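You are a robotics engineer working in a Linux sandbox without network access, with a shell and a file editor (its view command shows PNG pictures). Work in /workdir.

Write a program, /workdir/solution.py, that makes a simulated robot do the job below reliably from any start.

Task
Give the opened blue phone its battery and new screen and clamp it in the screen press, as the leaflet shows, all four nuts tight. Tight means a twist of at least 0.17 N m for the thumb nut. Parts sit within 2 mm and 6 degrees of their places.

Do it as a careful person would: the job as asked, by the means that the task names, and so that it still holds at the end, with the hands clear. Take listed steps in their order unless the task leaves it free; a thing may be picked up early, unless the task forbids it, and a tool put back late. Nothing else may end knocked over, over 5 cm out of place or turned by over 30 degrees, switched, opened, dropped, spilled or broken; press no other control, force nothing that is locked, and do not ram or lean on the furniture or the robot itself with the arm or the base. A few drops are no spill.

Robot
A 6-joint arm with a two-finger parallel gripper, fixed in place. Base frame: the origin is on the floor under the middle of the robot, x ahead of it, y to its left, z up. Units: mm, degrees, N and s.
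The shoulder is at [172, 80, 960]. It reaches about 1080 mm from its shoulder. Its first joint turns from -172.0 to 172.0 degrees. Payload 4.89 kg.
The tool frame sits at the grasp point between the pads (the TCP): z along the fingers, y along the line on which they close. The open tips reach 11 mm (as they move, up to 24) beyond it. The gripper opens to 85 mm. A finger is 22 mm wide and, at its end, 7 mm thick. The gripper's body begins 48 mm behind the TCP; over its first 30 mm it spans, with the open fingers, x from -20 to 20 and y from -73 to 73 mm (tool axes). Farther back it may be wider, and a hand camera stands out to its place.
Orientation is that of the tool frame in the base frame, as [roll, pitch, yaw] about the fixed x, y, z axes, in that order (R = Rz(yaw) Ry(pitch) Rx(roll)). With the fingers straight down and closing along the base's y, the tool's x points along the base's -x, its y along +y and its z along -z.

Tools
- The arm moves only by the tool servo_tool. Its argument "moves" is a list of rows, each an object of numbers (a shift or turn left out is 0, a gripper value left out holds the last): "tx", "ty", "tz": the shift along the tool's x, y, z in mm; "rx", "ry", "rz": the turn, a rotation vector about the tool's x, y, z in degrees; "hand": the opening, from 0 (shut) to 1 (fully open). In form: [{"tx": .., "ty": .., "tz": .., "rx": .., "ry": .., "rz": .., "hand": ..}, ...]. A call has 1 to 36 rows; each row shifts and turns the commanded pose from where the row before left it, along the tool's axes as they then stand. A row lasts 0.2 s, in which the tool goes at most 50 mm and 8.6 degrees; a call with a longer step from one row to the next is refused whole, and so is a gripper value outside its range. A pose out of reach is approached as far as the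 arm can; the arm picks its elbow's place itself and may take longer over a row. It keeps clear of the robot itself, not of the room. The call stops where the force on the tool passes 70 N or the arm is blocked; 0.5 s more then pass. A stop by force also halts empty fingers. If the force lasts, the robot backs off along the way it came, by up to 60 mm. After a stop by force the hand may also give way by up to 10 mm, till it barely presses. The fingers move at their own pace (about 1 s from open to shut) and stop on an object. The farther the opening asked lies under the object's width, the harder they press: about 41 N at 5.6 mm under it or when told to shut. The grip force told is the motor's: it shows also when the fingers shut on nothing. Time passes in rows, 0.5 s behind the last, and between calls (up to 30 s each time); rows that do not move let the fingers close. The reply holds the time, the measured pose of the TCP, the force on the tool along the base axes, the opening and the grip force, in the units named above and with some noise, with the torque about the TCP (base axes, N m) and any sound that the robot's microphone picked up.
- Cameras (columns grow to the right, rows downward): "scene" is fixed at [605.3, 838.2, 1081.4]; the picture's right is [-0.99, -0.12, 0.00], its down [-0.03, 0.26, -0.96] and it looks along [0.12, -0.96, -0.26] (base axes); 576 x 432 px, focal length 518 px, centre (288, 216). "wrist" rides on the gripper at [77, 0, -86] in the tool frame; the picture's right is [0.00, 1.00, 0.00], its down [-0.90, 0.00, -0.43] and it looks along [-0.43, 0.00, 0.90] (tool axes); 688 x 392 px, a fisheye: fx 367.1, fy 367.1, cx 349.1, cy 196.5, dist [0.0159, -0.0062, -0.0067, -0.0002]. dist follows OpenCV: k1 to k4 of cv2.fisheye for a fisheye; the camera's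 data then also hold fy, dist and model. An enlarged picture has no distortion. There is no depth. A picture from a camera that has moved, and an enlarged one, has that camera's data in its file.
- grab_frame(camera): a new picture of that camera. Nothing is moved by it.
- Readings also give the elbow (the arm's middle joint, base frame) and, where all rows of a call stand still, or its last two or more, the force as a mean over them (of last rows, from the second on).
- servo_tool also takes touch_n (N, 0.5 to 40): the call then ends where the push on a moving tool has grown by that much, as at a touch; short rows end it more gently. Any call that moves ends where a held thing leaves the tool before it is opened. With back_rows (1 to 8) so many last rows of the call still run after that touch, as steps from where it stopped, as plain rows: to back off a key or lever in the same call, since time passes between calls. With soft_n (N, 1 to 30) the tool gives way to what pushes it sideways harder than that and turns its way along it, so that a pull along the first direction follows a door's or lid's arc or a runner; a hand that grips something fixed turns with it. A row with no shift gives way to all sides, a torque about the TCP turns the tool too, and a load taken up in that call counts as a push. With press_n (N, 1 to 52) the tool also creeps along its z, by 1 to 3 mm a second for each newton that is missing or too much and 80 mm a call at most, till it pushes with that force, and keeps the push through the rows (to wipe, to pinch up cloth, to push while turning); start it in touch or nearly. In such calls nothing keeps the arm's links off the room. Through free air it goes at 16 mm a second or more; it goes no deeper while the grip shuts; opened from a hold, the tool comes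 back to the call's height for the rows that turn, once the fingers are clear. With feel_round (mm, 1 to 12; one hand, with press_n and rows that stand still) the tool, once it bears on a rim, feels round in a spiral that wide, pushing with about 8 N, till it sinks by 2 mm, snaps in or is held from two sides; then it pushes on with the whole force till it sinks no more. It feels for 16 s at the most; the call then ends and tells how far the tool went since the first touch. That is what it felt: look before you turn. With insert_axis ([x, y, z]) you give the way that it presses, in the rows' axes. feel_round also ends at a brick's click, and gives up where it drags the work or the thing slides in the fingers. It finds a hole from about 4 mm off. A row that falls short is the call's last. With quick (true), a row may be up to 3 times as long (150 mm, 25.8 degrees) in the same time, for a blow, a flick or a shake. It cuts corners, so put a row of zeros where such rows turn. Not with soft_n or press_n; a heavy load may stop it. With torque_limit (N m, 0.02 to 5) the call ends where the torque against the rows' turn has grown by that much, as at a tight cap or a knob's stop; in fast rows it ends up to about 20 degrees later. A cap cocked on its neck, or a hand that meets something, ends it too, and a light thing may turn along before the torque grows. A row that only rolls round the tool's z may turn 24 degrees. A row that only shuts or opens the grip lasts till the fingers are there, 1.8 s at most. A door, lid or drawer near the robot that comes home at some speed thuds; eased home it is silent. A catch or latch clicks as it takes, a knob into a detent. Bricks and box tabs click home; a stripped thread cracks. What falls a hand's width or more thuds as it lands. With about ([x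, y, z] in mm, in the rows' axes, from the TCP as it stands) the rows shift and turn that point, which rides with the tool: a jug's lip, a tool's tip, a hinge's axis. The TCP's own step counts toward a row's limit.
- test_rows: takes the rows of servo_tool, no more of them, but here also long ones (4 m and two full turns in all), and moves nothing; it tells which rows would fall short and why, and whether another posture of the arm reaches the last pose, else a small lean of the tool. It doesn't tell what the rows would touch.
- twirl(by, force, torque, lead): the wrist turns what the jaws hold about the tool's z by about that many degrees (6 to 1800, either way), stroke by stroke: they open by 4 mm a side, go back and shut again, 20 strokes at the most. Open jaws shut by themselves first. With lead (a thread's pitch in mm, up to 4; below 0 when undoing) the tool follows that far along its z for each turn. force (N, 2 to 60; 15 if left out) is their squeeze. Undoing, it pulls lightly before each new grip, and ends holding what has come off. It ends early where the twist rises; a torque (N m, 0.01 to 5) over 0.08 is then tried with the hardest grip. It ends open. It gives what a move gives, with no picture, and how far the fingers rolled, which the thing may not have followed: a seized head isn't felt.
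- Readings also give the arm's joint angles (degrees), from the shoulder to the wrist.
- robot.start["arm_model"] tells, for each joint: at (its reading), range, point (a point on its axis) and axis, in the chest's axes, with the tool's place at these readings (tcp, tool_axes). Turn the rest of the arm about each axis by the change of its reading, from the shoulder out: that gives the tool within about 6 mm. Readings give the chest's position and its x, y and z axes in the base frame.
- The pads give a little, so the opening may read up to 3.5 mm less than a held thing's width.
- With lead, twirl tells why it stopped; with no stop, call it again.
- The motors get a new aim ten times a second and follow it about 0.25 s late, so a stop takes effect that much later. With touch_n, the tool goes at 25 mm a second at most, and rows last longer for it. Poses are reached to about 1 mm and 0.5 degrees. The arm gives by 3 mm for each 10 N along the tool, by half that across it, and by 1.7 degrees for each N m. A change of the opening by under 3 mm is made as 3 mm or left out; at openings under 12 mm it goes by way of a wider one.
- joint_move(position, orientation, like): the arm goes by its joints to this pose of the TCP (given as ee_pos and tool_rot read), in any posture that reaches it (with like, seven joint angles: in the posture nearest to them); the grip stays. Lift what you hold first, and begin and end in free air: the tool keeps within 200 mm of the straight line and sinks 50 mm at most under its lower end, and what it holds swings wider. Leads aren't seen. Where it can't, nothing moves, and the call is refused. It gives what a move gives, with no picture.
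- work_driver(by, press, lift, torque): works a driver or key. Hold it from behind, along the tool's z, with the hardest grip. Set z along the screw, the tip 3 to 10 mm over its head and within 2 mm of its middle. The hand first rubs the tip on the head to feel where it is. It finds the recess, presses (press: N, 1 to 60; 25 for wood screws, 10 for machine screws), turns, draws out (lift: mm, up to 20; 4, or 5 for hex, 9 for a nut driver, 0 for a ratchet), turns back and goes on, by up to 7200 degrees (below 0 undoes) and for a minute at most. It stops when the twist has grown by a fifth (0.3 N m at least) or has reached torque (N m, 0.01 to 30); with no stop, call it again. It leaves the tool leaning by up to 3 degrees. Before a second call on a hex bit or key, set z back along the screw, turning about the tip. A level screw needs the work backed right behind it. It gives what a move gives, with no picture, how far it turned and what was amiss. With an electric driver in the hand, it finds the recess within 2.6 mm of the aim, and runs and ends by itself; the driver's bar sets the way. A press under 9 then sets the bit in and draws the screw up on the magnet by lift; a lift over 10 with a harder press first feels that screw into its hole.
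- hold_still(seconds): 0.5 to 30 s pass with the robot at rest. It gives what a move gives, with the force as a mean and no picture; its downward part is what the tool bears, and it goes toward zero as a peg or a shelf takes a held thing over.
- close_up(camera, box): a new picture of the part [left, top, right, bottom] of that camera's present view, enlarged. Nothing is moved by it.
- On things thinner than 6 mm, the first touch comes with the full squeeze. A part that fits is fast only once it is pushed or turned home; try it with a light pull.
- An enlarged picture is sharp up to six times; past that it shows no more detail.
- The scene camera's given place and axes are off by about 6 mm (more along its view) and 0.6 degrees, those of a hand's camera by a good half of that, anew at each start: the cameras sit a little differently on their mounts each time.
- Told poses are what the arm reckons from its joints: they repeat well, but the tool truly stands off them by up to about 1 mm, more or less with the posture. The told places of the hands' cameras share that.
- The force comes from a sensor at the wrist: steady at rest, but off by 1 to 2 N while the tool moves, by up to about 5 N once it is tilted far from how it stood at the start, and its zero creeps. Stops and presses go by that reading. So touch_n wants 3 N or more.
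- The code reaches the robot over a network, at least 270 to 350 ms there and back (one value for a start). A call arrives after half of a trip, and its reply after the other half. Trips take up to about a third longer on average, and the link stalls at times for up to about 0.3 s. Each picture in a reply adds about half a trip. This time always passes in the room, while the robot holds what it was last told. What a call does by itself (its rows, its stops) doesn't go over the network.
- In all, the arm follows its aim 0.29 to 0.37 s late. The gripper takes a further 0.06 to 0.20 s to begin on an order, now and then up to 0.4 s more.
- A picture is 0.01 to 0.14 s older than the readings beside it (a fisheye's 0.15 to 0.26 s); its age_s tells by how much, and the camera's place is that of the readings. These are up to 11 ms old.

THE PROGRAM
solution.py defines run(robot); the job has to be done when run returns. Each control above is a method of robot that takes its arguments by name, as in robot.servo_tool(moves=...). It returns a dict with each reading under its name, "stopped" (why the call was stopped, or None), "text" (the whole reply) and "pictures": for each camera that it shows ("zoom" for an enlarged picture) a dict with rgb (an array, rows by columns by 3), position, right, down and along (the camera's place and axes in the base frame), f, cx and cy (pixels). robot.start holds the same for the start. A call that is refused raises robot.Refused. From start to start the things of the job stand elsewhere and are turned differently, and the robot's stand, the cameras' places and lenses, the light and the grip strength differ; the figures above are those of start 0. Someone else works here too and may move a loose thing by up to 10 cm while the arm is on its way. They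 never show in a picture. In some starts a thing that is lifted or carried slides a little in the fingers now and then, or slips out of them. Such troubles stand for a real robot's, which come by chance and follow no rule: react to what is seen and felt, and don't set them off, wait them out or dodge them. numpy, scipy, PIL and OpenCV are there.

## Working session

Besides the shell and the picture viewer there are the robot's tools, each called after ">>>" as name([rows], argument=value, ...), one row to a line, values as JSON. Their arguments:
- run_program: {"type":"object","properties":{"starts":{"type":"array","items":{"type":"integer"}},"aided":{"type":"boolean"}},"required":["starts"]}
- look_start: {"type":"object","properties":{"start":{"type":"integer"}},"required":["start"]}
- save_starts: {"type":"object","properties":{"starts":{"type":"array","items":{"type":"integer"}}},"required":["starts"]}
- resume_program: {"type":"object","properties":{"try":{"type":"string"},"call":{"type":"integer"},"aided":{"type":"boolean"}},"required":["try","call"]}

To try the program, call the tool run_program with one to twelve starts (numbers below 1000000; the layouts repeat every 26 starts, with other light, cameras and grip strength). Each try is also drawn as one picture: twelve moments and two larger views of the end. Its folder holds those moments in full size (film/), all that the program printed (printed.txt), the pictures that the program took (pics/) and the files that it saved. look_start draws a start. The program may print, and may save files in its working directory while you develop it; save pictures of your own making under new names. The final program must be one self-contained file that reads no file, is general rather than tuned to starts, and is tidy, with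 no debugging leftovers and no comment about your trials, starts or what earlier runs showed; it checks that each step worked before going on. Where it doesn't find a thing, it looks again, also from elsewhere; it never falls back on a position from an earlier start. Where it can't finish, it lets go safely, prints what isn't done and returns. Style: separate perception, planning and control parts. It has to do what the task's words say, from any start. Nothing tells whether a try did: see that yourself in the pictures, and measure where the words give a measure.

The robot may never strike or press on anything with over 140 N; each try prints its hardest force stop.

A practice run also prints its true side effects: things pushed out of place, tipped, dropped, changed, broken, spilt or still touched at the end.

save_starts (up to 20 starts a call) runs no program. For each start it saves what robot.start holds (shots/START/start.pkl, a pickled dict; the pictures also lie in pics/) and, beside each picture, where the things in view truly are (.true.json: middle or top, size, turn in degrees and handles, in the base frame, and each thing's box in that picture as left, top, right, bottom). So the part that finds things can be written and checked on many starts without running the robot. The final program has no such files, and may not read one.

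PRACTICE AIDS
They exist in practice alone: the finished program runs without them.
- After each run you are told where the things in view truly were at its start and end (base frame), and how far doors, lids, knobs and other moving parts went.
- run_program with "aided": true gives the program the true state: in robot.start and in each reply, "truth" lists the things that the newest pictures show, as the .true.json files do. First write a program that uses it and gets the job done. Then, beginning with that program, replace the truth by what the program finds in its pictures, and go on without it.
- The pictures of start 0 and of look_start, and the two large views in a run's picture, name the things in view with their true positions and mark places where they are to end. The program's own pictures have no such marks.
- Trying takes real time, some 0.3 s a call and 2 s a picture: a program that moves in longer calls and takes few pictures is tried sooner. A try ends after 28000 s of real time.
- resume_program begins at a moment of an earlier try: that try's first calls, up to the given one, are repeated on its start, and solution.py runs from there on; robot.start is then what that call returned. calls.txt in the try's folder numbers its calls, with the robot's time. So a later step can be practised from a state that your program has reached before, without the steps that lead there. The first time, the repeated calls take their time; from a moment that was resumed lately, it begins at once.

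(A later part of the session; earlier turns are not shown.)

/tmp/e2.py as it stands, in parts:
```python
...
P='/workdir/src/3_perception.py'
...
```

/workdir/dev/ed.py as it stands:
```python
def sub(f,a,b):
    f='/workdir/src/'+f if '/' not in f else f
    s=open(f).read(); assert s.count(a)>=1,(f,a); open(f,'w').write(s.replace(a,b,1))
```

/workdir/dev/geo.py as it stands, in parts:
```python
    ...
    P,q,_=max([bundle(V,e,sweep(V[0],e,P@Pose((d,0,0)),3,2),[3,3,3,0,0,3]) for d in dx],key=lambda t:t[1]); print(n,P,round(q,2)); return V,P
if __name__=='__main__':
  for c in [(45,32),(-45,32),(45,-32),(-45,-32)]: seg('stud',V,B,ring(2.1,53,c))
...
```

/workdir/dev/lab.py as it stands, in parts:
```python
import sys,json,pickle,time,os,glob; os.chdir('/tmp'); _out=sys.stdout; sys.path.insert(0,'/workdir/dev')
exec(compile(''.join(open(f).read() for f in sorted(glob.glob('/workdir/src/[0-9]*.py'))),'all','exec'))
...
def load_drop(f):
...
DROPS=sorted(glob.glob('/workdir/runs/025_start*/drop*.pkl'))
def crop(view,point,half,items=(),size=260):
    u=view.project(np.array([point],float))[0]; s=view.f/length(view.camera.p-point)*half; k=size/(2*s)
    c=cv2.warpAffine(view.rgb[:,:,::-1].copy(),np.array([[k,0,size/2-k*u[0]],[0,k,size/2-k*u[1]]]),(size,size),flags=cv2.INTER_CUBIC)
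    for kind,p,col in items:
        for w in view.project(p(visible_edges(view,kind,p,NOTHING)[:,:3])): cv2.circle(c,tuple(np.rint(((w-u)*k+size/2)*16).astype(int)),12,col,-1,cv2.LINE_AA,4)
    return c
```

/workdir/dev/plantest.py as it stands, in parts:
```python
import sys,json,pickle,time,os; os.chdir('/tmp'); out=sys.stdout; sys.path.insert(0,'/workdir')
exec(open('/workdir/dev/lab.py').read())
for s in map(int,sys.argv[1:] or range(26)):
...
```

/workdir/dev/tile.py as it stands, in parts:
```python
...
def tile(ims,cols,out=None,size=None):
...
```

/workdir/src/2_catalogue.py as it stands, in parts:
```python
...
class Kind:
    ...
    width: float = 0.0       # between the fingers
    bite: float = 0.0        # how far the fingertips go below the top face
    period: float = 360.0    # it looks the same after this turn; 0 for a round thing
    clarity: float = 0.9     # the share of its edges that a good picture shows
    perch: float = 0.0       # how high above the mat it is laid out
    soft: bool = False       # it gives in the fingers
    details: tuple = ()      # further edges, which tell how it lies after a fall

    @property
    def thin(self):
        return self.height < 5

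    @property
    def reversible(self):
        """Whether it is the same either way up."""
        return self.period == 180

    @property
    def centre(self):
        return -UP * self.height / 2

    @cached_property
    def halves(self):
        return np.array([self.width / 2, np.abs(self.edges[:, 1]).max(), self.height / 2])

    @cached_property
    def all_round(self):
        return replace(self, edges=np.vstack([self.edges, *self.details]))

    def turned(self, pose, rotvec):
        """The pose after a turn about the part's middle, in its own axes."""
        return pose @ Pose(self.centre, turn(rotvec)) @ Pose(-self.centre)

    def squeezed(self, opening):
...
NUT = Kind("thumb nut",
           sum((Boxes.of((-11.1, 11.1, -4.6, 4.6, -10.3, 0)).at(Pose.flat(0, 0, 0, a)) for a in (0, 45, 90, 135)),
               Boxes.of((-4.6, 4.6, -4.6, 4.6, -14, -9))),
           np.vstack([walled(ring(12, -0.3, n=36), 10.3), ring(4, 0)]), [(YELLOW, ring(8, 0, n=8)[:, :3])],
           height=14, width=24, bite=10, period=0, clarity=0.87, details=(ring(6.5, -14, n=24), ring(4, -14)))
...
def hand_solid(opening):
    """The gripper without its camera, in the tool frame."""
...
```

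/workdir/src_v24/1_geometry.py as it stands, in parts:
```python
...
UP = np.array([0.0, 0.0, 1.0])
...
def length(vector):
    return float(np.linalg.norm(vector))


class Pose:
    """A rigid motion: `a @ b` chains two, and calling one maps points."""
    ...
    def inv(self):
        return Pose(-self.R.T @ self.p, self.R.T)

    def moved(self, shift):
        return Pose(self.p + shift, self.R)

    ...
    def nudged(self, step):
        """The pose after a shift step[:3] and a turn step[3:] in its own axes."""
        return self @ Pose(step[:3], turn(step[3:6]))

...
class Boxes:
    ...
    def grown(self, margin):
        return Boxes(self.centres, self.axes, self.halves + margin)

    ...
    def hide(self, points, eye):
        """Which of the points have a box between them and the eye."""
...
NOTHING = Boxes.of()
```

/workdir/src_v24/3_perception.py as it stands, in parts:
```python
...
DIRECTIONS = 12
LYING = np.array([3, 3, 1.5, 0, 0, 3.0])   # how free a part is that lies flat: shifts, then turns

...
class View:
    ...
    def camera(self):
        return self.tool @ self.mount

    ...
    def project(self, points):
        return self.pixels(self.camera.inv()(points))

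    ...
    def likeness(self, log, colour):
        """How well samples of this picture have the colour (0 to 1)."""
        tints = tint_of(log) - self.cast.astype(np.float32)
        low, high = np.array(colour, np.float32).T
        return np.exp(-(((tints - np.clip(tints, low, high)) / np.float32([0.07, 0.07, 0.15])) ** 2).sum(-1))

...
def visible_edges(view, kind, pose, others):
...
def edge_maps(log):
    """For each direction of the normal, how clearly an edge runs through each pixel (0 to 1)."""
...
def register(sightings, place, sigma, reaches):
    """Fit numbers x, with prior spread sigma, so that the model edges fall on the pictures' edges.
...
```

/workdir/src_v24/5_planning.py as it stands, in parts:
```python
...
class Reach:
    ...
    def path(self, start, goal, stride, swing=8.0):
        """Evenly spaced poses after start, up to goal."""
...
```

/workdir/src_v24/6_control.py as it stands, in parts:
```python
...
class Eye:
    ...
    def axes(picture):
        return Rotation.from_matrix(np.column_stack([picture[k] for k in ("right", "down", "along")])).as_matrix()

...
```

View /tmp/a.png

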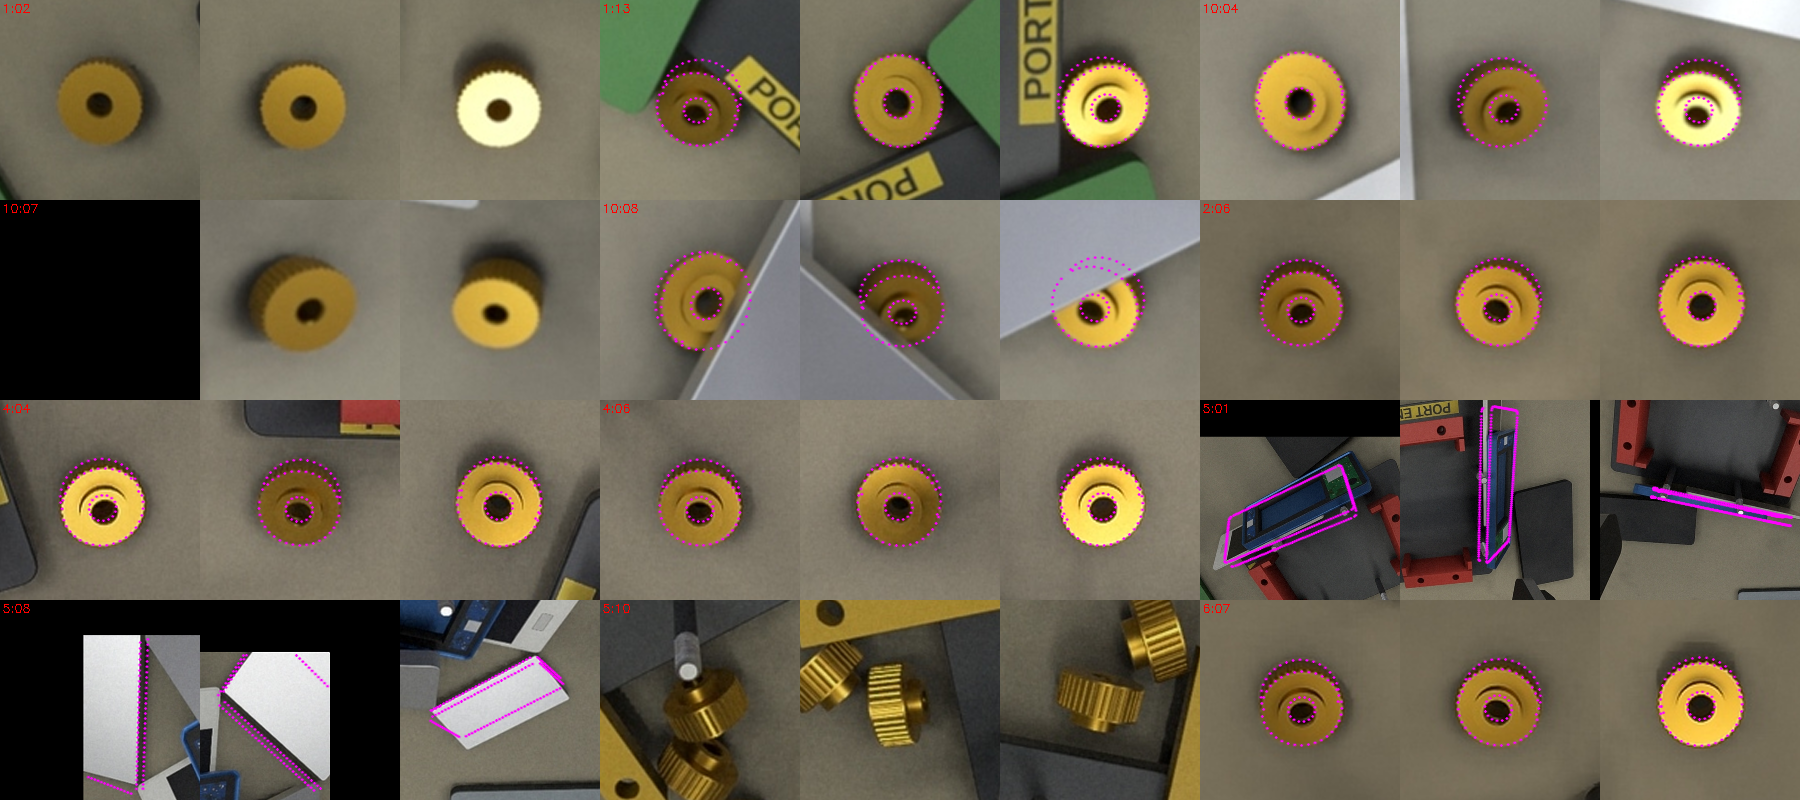

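```bash
cd /workdir && cat > src/4b_stereo.py <<'E'


class Stereo:
    """Enlarged views of one spot from several sides, in which a part is found however it lies.

    Many poses are tried at once, each given by the place of the part's middle and its axes.
    """

    SPAN = 220      # mm; how far about the spot the ground is mapped

    def __init__(self, views, kind, spot, floor, others):
        self.views, self.kind, self.spot, self.floor, self.others = views, kind.all_round, spot, floor, others
        self.random = np.random.default_rng(0)
        self.edges = self.random.permutation(self.kind.edges)[:80]
        self.points = np.vstack([points for _, points in kind.patches])
        self.patch = np.concatenate([[k] * len(points) for k, (_, points) in enumerate(kind.patches)])
        solid = kind.solid.grown([-0.15, -0.15, -0.8])
        self.in_sight = np.array([~solid.hide(self.edges[:, :3], 99.0 * np.array(way) + 0.1)
                                  for way in itertools.product(range(-4, 5), repeat=3)]).reshape(9, 9, 9, -1)
        self.ground = np.full((2 * self.SPAN, 2 * self.SPAN), floor, np.float32)
        for corners in sorted(others.corners().reshape(-1, 8, 3), key=lambda corners: corners[:, 2].max()):
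            outline = cv2.convexHull(np.int32(corners[:, :2] - spot[:2] + self.SPAN + 0.5))
            cv2.fillConvexPoly(self.ground, outline, np.sort(corners[:, 2])[4])
        self.cell = 1.5 + length(kind.halves) / 45
        self.levels = [[self.maps(view, self.cell * share) for view in views] for share in (1, 0.55, 0.3)]

    def maps(self, view, cell):
        """The view at this many mm to a pixel: its scale, its edges by direction, and the part's colours."""
        scale = min(1.0, length(view.camera.p - self.spot) / view.f / cell)
        log = cv2.resize(view.log, None, fx=scale, fy=scale, interpolation=cv2.INTER_AREA)
        unseen = np.pad(np.zeros(np.array(log.shape[:2]) - 2, np.uint8), 1, constant_values=1)
        for corners in hand_solid(view.opening).at(view.tool).corners().reshape(-1, 8, 3):
            if (view.camera.inv()(corners)[:, 2] > 10).all():
                cv2.fillConvexPoly(unseen, cv2.convexHull(np.int32(view.project(corners) * scale)), 1)
        edges = [cv2.GaussianBlur(cv2.dilate(m, np.ones((2, 2))), (0, 0), 0.7) for m in edge_maps(log)]
        colours = [view.likeness(log, colour) for colour, _ in self.kind.patches]
        return scale, np.where(unseen, np.float32(0.3), edges), np.where(unseen, np.float32(0.5), colours)

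    @staticmethod
    def placed(points, middles, turns):
        """The x, y and z of the points for each pose."""
        rotated = np.float32(turns.transpose(1, 0, 2).reshape(-1, 3)) @ np.float32(points.T)
        return rotated.reshape(3, len(turns), -1) + np.float32(middles).T[..., None]

    @staticmethod
    def read(view, scale, maps, layers, points):
        """The maps' values, each in its layer, at points (x, y, z) in the camera's frame."""
        column, row = (np.clip((points[k] / points[2] * view.f + float(view.centre[k])) * scale, 0,
                               maps.shape[2 - k] - 1).astype(np.int32) for k in (0, 1))
        return maps[layers, row, column]

    def looks(self, level, middles, turns):
        """How well each pose suits the edges in the views, and the colours."""
        edges = tints = 0
        for view, (scale, edge_map, colour_map) in zip(self.views, self.levels[level]):
            local = view.camera.inv()(middles), view.camera.R.T @ turns
            way = np.einsum("ni,nij->nj", view.camera.p - middles, turns)
            shown = self.in_sight[tuple(np.rint(4 + 4 * way / np.abs(way).max(1)[:, None]).astype(int).T)]
            at = self.placed(self.edges[:, :3] - self.kind.centre, *local)
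            along = self.placed(self.edges[:, 3:6], 0 * middles, local[1])
            dx, dy = (along[k] * at[2] - at[k] * along[2] for k in (0, 1))
            layers = np.int32(np.arctan2(dx, -dy) * (DIRECTIONS / math.pi) + DIRECTIONS + 0.5) % DIRECTIONS
            edges += (self.read(view, scale, edge_map, layers, at) * shown).sum(1) / (shown.sum(1) + 1)
            tints += self.read(view, scale, colour_map, self.patch * (way[:, 2:] > 0), self.placed(self.points, *local))
        tint = np.min([tints[:, self.patch == k].mean(1) for k in range(len(self.kind.patches))], 0)
        return edges / len(self.views), tint / len(self.views)

    def heights(self, points, middles, turns):
        """How high the points are, at each pose, over the mat or what is known to lie on it."""
        x, y, z = self.placed(points, middles - [*self.spot[:2] - self.SPAN, 0], turns)
        return z - self.ground[tuple(np.clip(np.int32([y, x]), 0, 2 * self.SPAN - 1))]

    def scores(self, level, middles, turns):
        edges, tint = self.looks(level, middles, turns)
        heights = self.heights(0.9 * (self.edges[:32, :3] - self.kind.centre), middles, turns)
        return edges * (0.05 + tint ** 2) * np.clip(1.5 + heights / 3, 0, 1).mean(1) ** 2

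    def scatter(self, radius, count):
        """Random poses about the spot, most of them where all views show one of the part's colours."""
        random, (x, y, z) = self.random, self.kind.halves
        middles = [*self.spot[:2], self.floor] + random.uniform([-1, -1, 0], 1, (4 * count, 3)) * [radius, radius, 95]
        odds = np.prod([0.02 + self.read(view, scale, colours.max(0)[None], 0, view.camera.inv()(middles).T)
                        for view, (scale, _, colours) in zip(self.views, self.levels[0])], 0, float)
        faces, areas = np.r_[np.eye(3), -np.eye(3)], np.tile([y * z, x * z, x * y], 2) ** 0.7
        up = random.normal(random.choice(faces, count, p=areas / areas.sum()), random.uniform(0, 0.6, (count, 1)))
        across = np.cross(up, random.normal(size=(count, 3)))
        turns = np.stack([across, np.cross(up, across), up], 1)
        return random.choice(middles, count, p=odds / odds.sum()), turns / np.linalg.norm(turns, axis=2)[..., None]

    def climb(self, level, middles, turns, stride, rounds):
        """Let each pose take the random steps that improve its score."""
        levers = np.sqrt((self.kind.halves ** 2).sum() - self.kind.halves ** 2)
        scores = self.scores(level, middles, turns)
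        for _ in range(rounds):
            size = len(scores), 6
            steps = self.random.normal(0, stride * self.random.uniform(0.3, 1.5, (size[0], 1)), size)
            steps *= self.random.random(size) < 0.5
            trial = (middles + np.einsum("nij,nj->ni", turns, steps[:, :3]),
                     turns @ Rotation.from_rotvec(1.3 * steps[:, 3:] / levers).as_matrix())
            new = self.scores(level, *trial)
            better = new > scores
            middles[better], turns[better], scores[better] = trial[0][better], trial[1][better], new[better]
        return scores

    def candidates(self, radius):
        """A few unlike poses that suit the views well, by a search from coarse to fine."""
        middles, turns = self.scatter(radius, 2000 * (15 + int(radius)))
        scores = np.concatenate([self.scores(0, middles[k:k + 2000], turns[k:k + 2000])
                                 for k in range(0, len(middles), 2000)])
        for level, count, stride, rounds in ((0, 5000, 1.6, 25), (0, 1500, 1.2, 50), (1, 600, 0.6, 70), (2, 200, 0.3, 80)):
            best = np.argsort(-scores)[:count]
            middles, turns = middles[best], turns[best]
            scores = self.climb(level, middles, turns, stride * self.cell, rounds)
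        chosen = []
        for k in np.argsort(-scores):
            if all(length(middles[k] - middles[j]) > 5 or abs(turns[k, :, 2] @ turns[j, :, 2]) < 0.95 for j in chosen):
                chosen.append(k)
        return [Pose(middles[k], turns[k]) @ Pose(-self.kind.centre) for k in chosen[:4]]

    def refine(self, pose):
        """The best fit near the given pose, and how sure it is by its edges, its colours and its resting on something."""
        kind = self.kind
        for reaches in ((2, 1.5, 1), (1, 0.6, 0.6)):
            seen = [(view, visible_edges(view, kind, pose, self.others)) for view in self.views]
            seen = [(view, edges) for view, edges in seen if len(edges) >= 12]
            if len(seen) < 2:
                return 0.0, pose
            places = [view.camera.inv() @ pose for view, _ in seen]
            x, quality = register(seen, lambda x: [place.nudged(x).moved([*x[6 + 2 * k:8 + 2 * k], 0])
                                                   for k, place in enumerate(places)],
                                  np.r_[3, 3, 3, 6, 6, 6 * (kind.period > 0), [VIEW_ERROR] * 2 * len(seen)], reaches)
            pose = pose.nudged(x)
        at = pose(kind.centre)[None], pose.R[None]
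        sunk = self.floor - pose(kind.edges[:, :3])[:, 2].min()
        afloat = self.heights(kind.edges[:, :3] - kind.centre, *at).min()
        doubt = 0.1 * np.clip(sunk - 1.2, 0, 5) + 0.04 * np.clip(afloat - 1.2, 0, 2) + 0.02 * (pose.R[2, 2] < 0)
        return quality / kind.clarity * (0.3 + 0.7 * self.looks(1, *at)[1][0]) - doubt, pose

    def sightings(self, radius, guesses=()):
        """Pairs of a resemblance and a pose, the surest first; each is also tried the other ways round and up."""
        flips = [self.refine(self.kind.turned(pose, way)) for pose in [*guesses, *self.candidates(radius)]
                 for way in 180 * np.eye(4, 3)]
        return sorted(flips, key=lambda sighting: -sighting[0])
E
python - <<'E'
import sys; sys.path.insert(0,'/workdir/dev')
from ed import sub
sub('3_perception.py','LYING = np','VIEW_ERROR = 0.25       # mm; how far views from different sides disagree\nLYING = np')
sub('2_catalogue.py','''    @property
    def centre(self):
        return -UP * self.height / 2
''','''    @cached_property
    def centre(self):
        """The middle between the crest and the foot of its walls."""
        return UP * self.edges[:, 2].min() / 2
''')
E
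cat > dev/loctest.py <<'E'
exec(open('/workdir/dev/lab.py').read())
import multiprocessing as mp
VIEW_ERROR=float(os.environ.get('VE',VIEW_ERROR))
def centre_of(kind,pose):
    c=kind.solid.corners(); return pose((c.min(0)+c.max(0))/2)
def one(f):
    d=load_drop(f); k=d['k']; t0=time.time()
    known=[t for t in d['things'] if not (t.kind is NUT and t.pose.p[2]>d['mat']+70)]
    others=sum((t.solid for t in known),NOTHING)
    S=Stereo(d['views'],k,np.r_[d['spot'][:2],d['mat']+20],d['mat'],others)
    r=S.sightings(110); t1=time.time()
    q,p=r[0]; cen=centre_of(k,p)
    t=min(d['true'],key=lambda t:length(cen-t['centre'])); e=length(cen-t['centre'])
    tilt=math.degrees(math.acos(np.clip(p.R[2,2],-1,1)))
    rival=max([s for s,o in r if length(centre_of(k,o)-cen)<8 and ((o.R[:,2]@p.R[:,2]<0) or (k.period==360 and o.R[:,1]@p.R[:,1]<0))]+[0]) if not k.reversible else 0
    de=abs(tilt-t['tilt']) if not k.reversible else min(abs(tilt-t['tilt']),abs(180-tilt-t['tilt']))
    ims=[crop(v,cen if e<5 else d['true'][0]['centre'],length(k.halves)*1.4+5,[(k.all_round,p,(255,0,255))],200) for v in d['views']]
    cv2.putText(ims[0],d['name'],(2,12),0,.4,(0,0,255),1)
    return f"{d['name']:6s} {k.name:13s} q {q:.2f} rival {rival:.2f} err {e:5.1f} dz {cen[2]-t['centre'][2]-d['mat']+742:4.1f} tilt {tilt:4.0f} true {t['tilt']:4d} dist {length(np.array(t['centre'][:2])-d['spot'][:2]):4.0f} t {t1-t0:.1f}",e>3 or de>5,ims
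if __name__=='__main__':
    fs=[f for f in DROPS if len(sys.argv)<2 or any(a in pickle.load(open(f,'rb'))['kind'] for a in sys.argv[1:])]
    cv2.setNumThreads(1); bad=[]
    with mp.Pool(2) as P:
        for s,e,ims in P.imap(one,fs):
            print(s,'  <<<' if e else '',flush=True)
            if e: bad+=ims
    if bad: tile(bad,9,'/tmp/a.png',None)
E
OMP_NUM_THREADS=1 OPENBLAS_NUM_THREADS=1 python dev/loctest.py nut stop phone battery screen | sort -k2,3 -s
```

```text
1:11   end stop      q 0.60 rival 0.48 err   0.6 dz -0.0 tilt   79 true   80 dist   42 t 3.3 
1:12   end stop      q 0.81 rival 0.81 err   1.6 dz -0.5 tilt   89 true   90 dist  106 t 3.3 
6:03   end stop      q 0.84 rival 0.84 err   0.8 dz -0.7 tilt   90 true   90 dist   75 t 3.1 
6:09   end stop      q 0.93 rival 0.79 err   0.5 dz -0.2 tilt  180 true  180 dist   41 t 3.0 
0:04   flat battery  q 0.99 rival 0.86 err   1.0 dz  0.2 tilt    0 true    0 dist   61 t 3.8 
1:08   flat battery  q 0.89 rival 0.74 err   1.1 dz  0.7 tilt    9 true   10 dist   39 t 3.7 
4:07   flat battery  q 0.89 rival 0.71 err   0.5 dz -0.2 tilt   18 true   18 dist   54 t 3.4 
5:08   flat battery  q 0.38 rival 0.35 err  80.0 dz 23.6 tilt  166 true  180 dist  161 t 3.5   <<<
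6:10   flat battery  q 1.02 rival 0.84 err   0.7 dz  0.2 tilt    1 true    1 dist   67 t 3.4 
0:09   new screen    q 1.00 rival 0.87 err   1.2 dz -0.9 tilt    5 true    6 dist   40 t 3.2 
1:06   new screen    q 0.91 rival 0.81 err   0.4 dz -0.1 tilt   20 true   20 dist   68 t 3.7 
4:10   new screen    q 1.03 rival 0.89 err   1.3 dz -1.4 tilt    5 true    6 dist   58 t 3.3 
5:00   new screen    q 0.65 rival 0.60 err   1.0 dz -0.1 tilt   62 true   64 dist   46 t 3.9 
6:01   new screen    q 1.04 rival 0.90 err   0.7 dz -0.4 tilt   20 true   20 dist   42 t 3.2 
1:04   opened phone  q 0.89 rival 0.61 err   0.8 dz -0.5 tilt   15 true   15 dist   38 t 3.1 
4:12   opened phone  q 0.74 rival 0.69 err   0.5 dz -0.4 tilt    1 true    3 dist   45 t 3.5 
5:01   opened phone  q 0.40 rival 0.33 err  19.8 dz  3.8 tilt  124 true   59 dist   68 t 4.3   <<<
6:00   opened phone  q 0.89 rival 0.81 err   0.6 dz  0.1 tilt    4 true    5 dist   23 t 3.4 
0:05   thumb nut     q 0.72 rival 0.40 err   0.9 dz  0.8 tilt    1 true    0 dist   10 t 3.1 
0:07   thumb nut     q 0.82 rival 0.48 err   0.3 dz  0.3 tilt    1 true    0 dist   91 t 3.0 
0:08   thumb nut     q 0.74 rival 0.43 err   0.8 dz  0.6 tilt    1 true    0 dist   80 t 3.1 
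1:02   thumb nut     q 0.44 rival 0.43 err 128.3 dz 11.9 tilt   98 true    0 dist   32 t 3.4   <<<
1:03   thumb nut     q 0.74 rival 0.46 err   0.7 dz  0.2 tilt    1 true    0 dist   40 t 3.0 
1:13   thumb nut     q 0.63 rival 0.42 err   1.1 dz -1.1 tilt  180 true  180 dist   58 t 3.4 
2:00   thumb nut     q 0.69 rival 0.45 err   0.8 dz -0.0 tilt    1 true    0 dist    2 t 3.1 
2:04   thumb nut     q 0.62 rival 0.60 err   3.0 dz -3.3 tilt    5 true  180 dist   11 t 3.6   <<<
2:06   thumb nut     q 0.74 rival 0.47 err   1.0 dz -1.1 tilt  179 true  180 dist   33 t 3.1 
3:00   thumb nut     q 0.93 rival 0.51 err   1.1 dz -0.1 tilt    1 true    0 dist   36 t 3.3 
3:01   thumb nut     q 0.91 rival 0.53 err   0.8 dz  0.2 tilt    1 true    0 dist   44 t 3.3 
3:02   thumb nut     q 0.92 rival 0.58 err   0.7 dz -0.1 tilt    1 true    0 dist   96 t 3.6 
3:03   thumb nut     q 0.78 rival 0.38 err   1.0 dz -0.0 tilt   90 true   90 dist   45 t 3.4 
4:01   thumb nut     q 0.84 rival 0.50 err   0.5 dz -0.2 tilt    1 true    0 dist   37 t 3.3 
4:04   thumb nut     q 0.81 rival 0.56 err   0.4 dz -0.6 tilt  179 true  180 dist   32 t 3.3 
4:06   thumb nut     q 0.82 rival 0.53 err   0.7 dz -1.0 tilt  180 true  180 dist   22 t 3.4 
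4:09   thumb nut     q 0.90 rival 0.54 err   0.9 dz  0.1 tilt    1 true    0 dist   36 t 3.3 
5:05   thumb nut     q 0.66 rival 0.53 err   1.6 dz -0.5 tilt   94 true   90 dist   46 t 3.4 
5:09   thumb nut     q 0.86 rival 0.50 err   1.2 dz  0.2 tilt    1 true    0 dist   84 t 3.3 
5:10   thumb nut     q 0.69 rival 0.40 err   1.2 dz -0.1 tilt   91 true   90 dist   42 t 3.3 
6:02   thumb nut     q 0.87 rival 0.51 err   0.9 dz -0.1 tilt    1 true    0 dist   99 t 3.3 
6:05   thumb nut     q 0.79 rival 0.37 err   1.0 dz  0.0 tilt   90 true   90 dist   31 t 3.1 
6:07   thumb nut     q 0.83 rival 0.50 err   1.4 dz -1.2 tilt  180 true  180 dist   26 t 3.1 
7:00   thumb nut     q 0.77 rival 0.43 err   0.5 dz  0.5 tilt    2 true    0 dist   11 t 3.0 
7:02   thumb nut     q 0.88 rival 0.53 err   0.5 dz  0.1 tilt    0 true    0 dist   83 t 3.3 
7:05   thumb nut     q 0.84 rival 0.51 err   0.8 dz -0.1 tilt    1 true    0 dist   81 t 3.2 
7:06   thumb nut     q 0.83 rival 0.50 err   0.5 dz -0.0 tilt    1 true    0 dist   62 t 3.3 
8:00   thumb nut     q 0.83 rival 0.47 err   0.5 dz -0.4 tilt    1 true    0 dist   12 t 3.2 
8:02   thumb nut     q 0.67 rival 0.50 err   1.0 dz -0.0 tilt   97 true   90 dist   36 t 3.5   <<<
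8:03   thumb nut     q 0.88 rival 0.51 err   0.5 dz  0.0 tilt    0 true    0 dist   53 t 3.1 
8:04   thumb nut     q 0.86 rival 0.54 err   0.4 dz  0.1 tilt    2 true    0 dist   73 t 3.2 
9:00   thumb nut     q 0.84 rival 0.51 err   1.0 dz -0.0 tilt    1 true    0 dist   56 t 3.2 
9:01   thumb nut     q 0.78 rival 0.48 err   0.5 dz -0.4 tilt    1 true    0 dist   47 t 3.1 
9:05   thumb nut     q 0.78 rival 0.48 err   0.8 dz -0.3 tilt    1 true    0 dist   30 t 3.1 
11:02  end stop      q 0.75 rival 0.47 err   0.4 dz  0.1 tilt  118 true  119 dist   38 t 3.1 
11:08  flat battery  q 0.80 rival 0.68 err   0.7 dz  0.3 tilt   28 true   28 dist   48 t 3.5 
11:01  new screen    q 1.02 rival 0.88 err   0.6 dz -0.2 tilt    0 true    0 dist   50 t 3.4 
11:12  opened phone  q 0.96 rival 0.69 err   0.2 dz  0.0 tilt   45 true   45 dist   14 t 3.8 
10:04  thumb nut     q 0.67 rival 0.45 err   0.8 dz -0.4 tilt  176 true  180 dist   64 t 3.3 
10:05  thumb nut     q 0.68 rival 0.42 err   0.7 dz  0.4 tilt    2 true    0 dist   16 t 3.3 
10:07  thumb nut     q 0.54 rival 0.45 err 165.5 dz 15.3 tilt   88 true    0 dist  130 t 3.6   <<<
10:08  thumb nut     q 0.50 rival 0.25 err   0.8 dz -0.8 tilt  177 true  180 dist   78 t 3.5 
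11:10  thumb nut     q 0.79 rival 0.45 err   0.6 dz  0.5 tilt    1 true    0 dist   16 t 3.1 
11:11  thumb nut     q 0.75 rival 0.51 err   0.6 dz  0.7 tilt    4 true    4 dist   39 t 3.1 
```

```bash
cd /workdir && for r in 47 32 34; do echo == $r; grep "turned" runs/024_start$r/log.txt | awk '{printf "%s/%s  ", $3,$4; if (NR%4==0) print ""}'; done; grep -h "placed thumb" runs/024_start47/log.txt; grep -B12 -A3 "steps farther" runs/024_start47/log.txt | grep -v "force on" | cut -c1-200; grep -h "stroke" runs/024_start47/log.txt | cut -c1-120 | head -40
```

```text
== 47
34.67/0.03  34.67/0.03  35.5/0.02  36.0/0.01  
45.0/0.08  33.33/0.02  42.5/0.1  36.0/0.02  
35.5/0.2  34.17/0.03  14.83/0.25  47.5/0.1  
36.0/0.19  33.33/0.04  36.0/0.22  34.83/0.23  
4.0/0.31  46.67/0.06  24.0/0.27  4.0/0.31  
4.0/0.24  42.5/0.04  24.0/0.25  4.0/0.28  
4.0/0.27  42.5/0.07  28.0/0.24  36.0/0.27  
8.0/0.27  40.0/0.04  28.0/0.29  4.0/0.26  
8.0/0.31  36.67/0.08  28.0/0.26  36.0/0.19  
8.0/0.29  40.0/0.08  8.0/0.22  4.0/0.24  
8.0/0.23  39.17/0.09  4.0/0.27  4.0/0.26  
8.0/0.22  35.83/0.1  4.0/0.27  4.0/0.25  
8.0/0.23  33.33/0.07  4.0/0.27  4.0/0.23  
8.0/0.23  40.0/0.1  4.0/0.27  4.0/0.24  
8.0/0.23  36.67/0.12  4.0/0.28  4.0/0.25  
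8.0/0.23  35.83/0.15  4.0/0.28  4.0/0.25  
8.0/0.21  24.0/0.29  4.0/0.26  4.0/0.24  
8.0/0.19  4.0/0.21  4.0/0.26  4.0/0.25  
== 32
34.67/0.03  36.0/0.01  35.5/0.04  34.67/0.03  
41.67/0.11  33.83/0.13  45.83/0.09  36.67/0.19  
33.33/0.24  16.67/0.23  33.67/0.24  20.0/0.31  
4.0/0.26  28.0/0.32  4.0/0.27  16.0/0.23  
20.0/0.24  24.0/0.29  36.0/0.18  28.0/0.27  
8.0/0.28  32.0/0.26  4.17/0.24  24.0/0.34  
8.0/0.33  24.0/0.25  4.0/0.24  4.0/0.26  
8.0/0.33  28.0/0.3  4.0/0.31  24.0/0.25  
== 34
34.67/0.03  34.67/0.04  36.0/0.02  35.5/0.05  
43.33/0.07  44.17/0.11  45.83/0.14  39.17/0.19  
33.33/0.21  33.33/0.22  34.17/0.16  28.0/0.24  
8.0/0.24  36.0/0.22  35.67/0.21  36.0/0.23  
36.0/0.22  4.0/0.25  20.0/0.26  36.0/0.22  
36.0/0.2  36.0/0.22  20.0/0.24  36.0/0.23  
36.0/0.23  8.0/0.23  36.0/0.22  8.0/0.25  
20.0/0.25  8.0/0.25  24.0/0.27  36.0/0.21  
20.0/0.22  8.0/0.27  24.0/0.26  8.0/0.25  
36.0/0.17  8.0/0.26  24.0/0.22  8.0/0.24  
20.0/0.24  8.0/0.23  24.0/0.22  8.0/0.22  
20.0/0.26  8.0/0.22  4.0/0.2  8.0/0.25  
20.0/0.21  12.0/0.2  28.0/0.25  8.0/0.2  
[644s] placed thumb nut <0.30 0.11 0.80 r 0.1 0.2 yaw 0.00> 0.85
[818s] placed thumb nut <-0.21 -0.24 1.43 r -0.1 0.0 yaw -0.00> 0.77
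[1004s] placed thumb nut <0.18 0.25 0.82 r -0.0 0.2 yaw -0.00> 0.86
[1152s] placed thumb nut <-0.28 0.34 0.49 r 0.1 -0.1 yaw -0.00> 0.74
[687s] caught <0.11 0.41 -2.35 r -0.0 -0.2 yaw 0.27> [-2.   0.5  7.5]
[690s] down <0.14 0.27 -2.35 r -0.1 -0.2 yaw 0.27> [0.4 1.9 5.1]
[692s] v77 see thumb nut <761.04 -211.87 837.48 r -0.0 -0.1 yaw 29.04> 0.57 <-0.02 -0.31 -0.01 r 0.1 0.0 yaw 0.00>
[692s] v77 see thumb nut <761.00 -211.99 837.49 r -0.1 -0.1 yaw 29.04> 0.57 <-0.12 -0.40 0.00 r 0.0 0.0 yaw 0.00>
[692s] v77 see thumb nut <761.53 -212.51 836.35 r 6.1 1.5 yaw 29.04> 0.82 <0.09 -1.11 -1.14 r 6.4 0.0 yaw 0.00>
[692s] v77 see press base <792.42 -256.71 756.14 r -0.0 -0.0 yaw -90.68> 0.72 <-0.09 0.23 -0.01 r 0.0 0.0 yaw 0.05>
[694s] v78 see thumb nut <760.51 -211.98 827.74 r -0.1 -0.1 yaw 29.04> 0.81 <0.06 -0.06 -0.01 r -0.0 0.0 yaw -0.00>
[694s] v78 see press base <792.03 -257.06 756.15 r -0.0 -0.0 yaw -90.79> 0.64 <0.36 -0.39 0.01 r 0.0 0.0 yaw -0.11>
[698s] caught <-0.30 0.18 -3.49 r 0.1 -0.1 yaw 0.20> [ 0.4 -0.9 -1. ]
[703s] down <0.33 0.35 -0.95 r -0.1 -0.1 yaw -0.30> [ 0.9  1.1 -0.1]
[703s] TROUBLE Trouble('a move was refused: row 1 steps farther than a row can; nothing moved')
[724s] stock [('thumb nut', 0.85, array([ 946., -361.,  757.])), ('thumb nut', 0.72, array([ 832., -581.,  757.])), ('thumb nut', 0.56, array([ 807., -174.,  757.]))]
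[733s] searched [(0.9, <953.57 -362.38 750.48 r 0.6 -0.0 yaw 0.07>), (0.85, <760.83 -210.24 818.33 r 0.0 0.0 yaw 0.00>), (0.81, <761.58 -208.97 816.47 r 1.2 -1.4 yaw -0.02>), (0.77, <944.88 -361.42 75
[733s] stock [('thumb nut', 0.9, array([ 954., -362.,  750.])), ('thumb nut', 0.85, array([ 761., -210.,  818.])), ('thumb nut', 0.72, array([ 832., -581.,  757.]))]
[569s] stroke 165.11 None [-3.3  4.2 -0.8] 0.03 [-0.32  0.41  0.06]
[581s] stroke 330.12 None [ 4.7 -1.1 -0.3] 0.04 [1.48 0.21 0.28]
[593s] stroke 329.96 None [ 0.6 -0.5  2.1] 0.04 [-0.12  0.51 -0.01]
[606s] stroke 330.06 None [ 4.1  1.  -0.8] 0.02 [ 0.18  0.41 -0.49]
[617s] stroke 329.97 None [ 0.5 -0.3  2.4] 0.03 [0.18 0.41 0.33]
[628s] stroke 329.88 None [ 0.5 -0.1  2.1] 0.02 [0.18 0.51 1.44]
[639s] stroke 290.89 None [ 0.3 -1.1  1.6] 0.03 [0.58 0.31 0.65]
[756s] stroke 324.86 None [3.  1.3 1.2] 0.02 [ 0.55  0.82 -0.1 ]
[769s] stroke 329.96 None [ 0.5  3.7 -0.2] 0.03 [0.15 0.52 0.02]
[782s] stroke 329.92 None [1.7 1.8 1.7] 0.03 [ 0.95  0.72 -0.36]
[795s] stroke 329.86 None [2.5 1.1 1.4] 0.01 [0.85 0.62 0.55]
[806s] stroke 330.02 None [-1.4  3.2  2.6] 0.03 [-0.75  1.02  0.17]
[813s] stroke 18.2 None [-2.4  1.6 -0.4] 0.01 [ 0.35  0.92 -0.68]
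[930s] stroke 159.3 None [-2.   2.3 -0.1] 0.02 [-0.19  0.88  0.04]
[943s] stroke 330.02 None [ 1.6  3.1 -0.9] 0.03 [ 0.71  0.48 -1.04]
[954s] stroke 329.84 None [ 0.7 -0.4  1.5] 0.02 [-0.39  0.78  0.38]
[965s] stroke 329.96 None [1.  0.1 1.6] 0.05 [0.01 0.58 0.09]
[976s] stroke 329.96 None [2.8 2.  1.2] 0.02 [0.21 0.68 0.91]
[987s] stroke 329.99 None [0.4 0.7 1.5] 0.03 [ 0.21  0.78 -0.17]
[998s] stroke 296.94 None [ 3.7  0.7 -0.9] 0.03 [ 0.41  0.68 -0.25]
[1072s] stroke 152.67 None [ 0.1 -0.3 -0.9] 0.02 [ 0.23 -0.09 -0.08]
[1085s] stroke 329.97 None [0.7 0.1 1.9] 0.03 [ 0.03  0.21 -0.06]
[1097s] stroke 329.86 None [ 0.6  0.  -1.2] 0.03 [0.13 0.11 0.36]
[1109s] stroke 330.09 None [0.2 0.  1.9] 0.02 [ 0.03  0.21 -0.03]
[1121s] stroke 329.9 None [ 0.7 -0.3  1.5] 0.03 [-0.07  0.01  1.19]
[1133s] stroke 330.04 None [-1.8 -1.7  1.7] 0.01 [-0.27  0.21  0.61]
[1146s] stroke 303.47 None [ 1.3 -0.7 -3.7] -0.02 [-0.37  0.21 -0.35]
```

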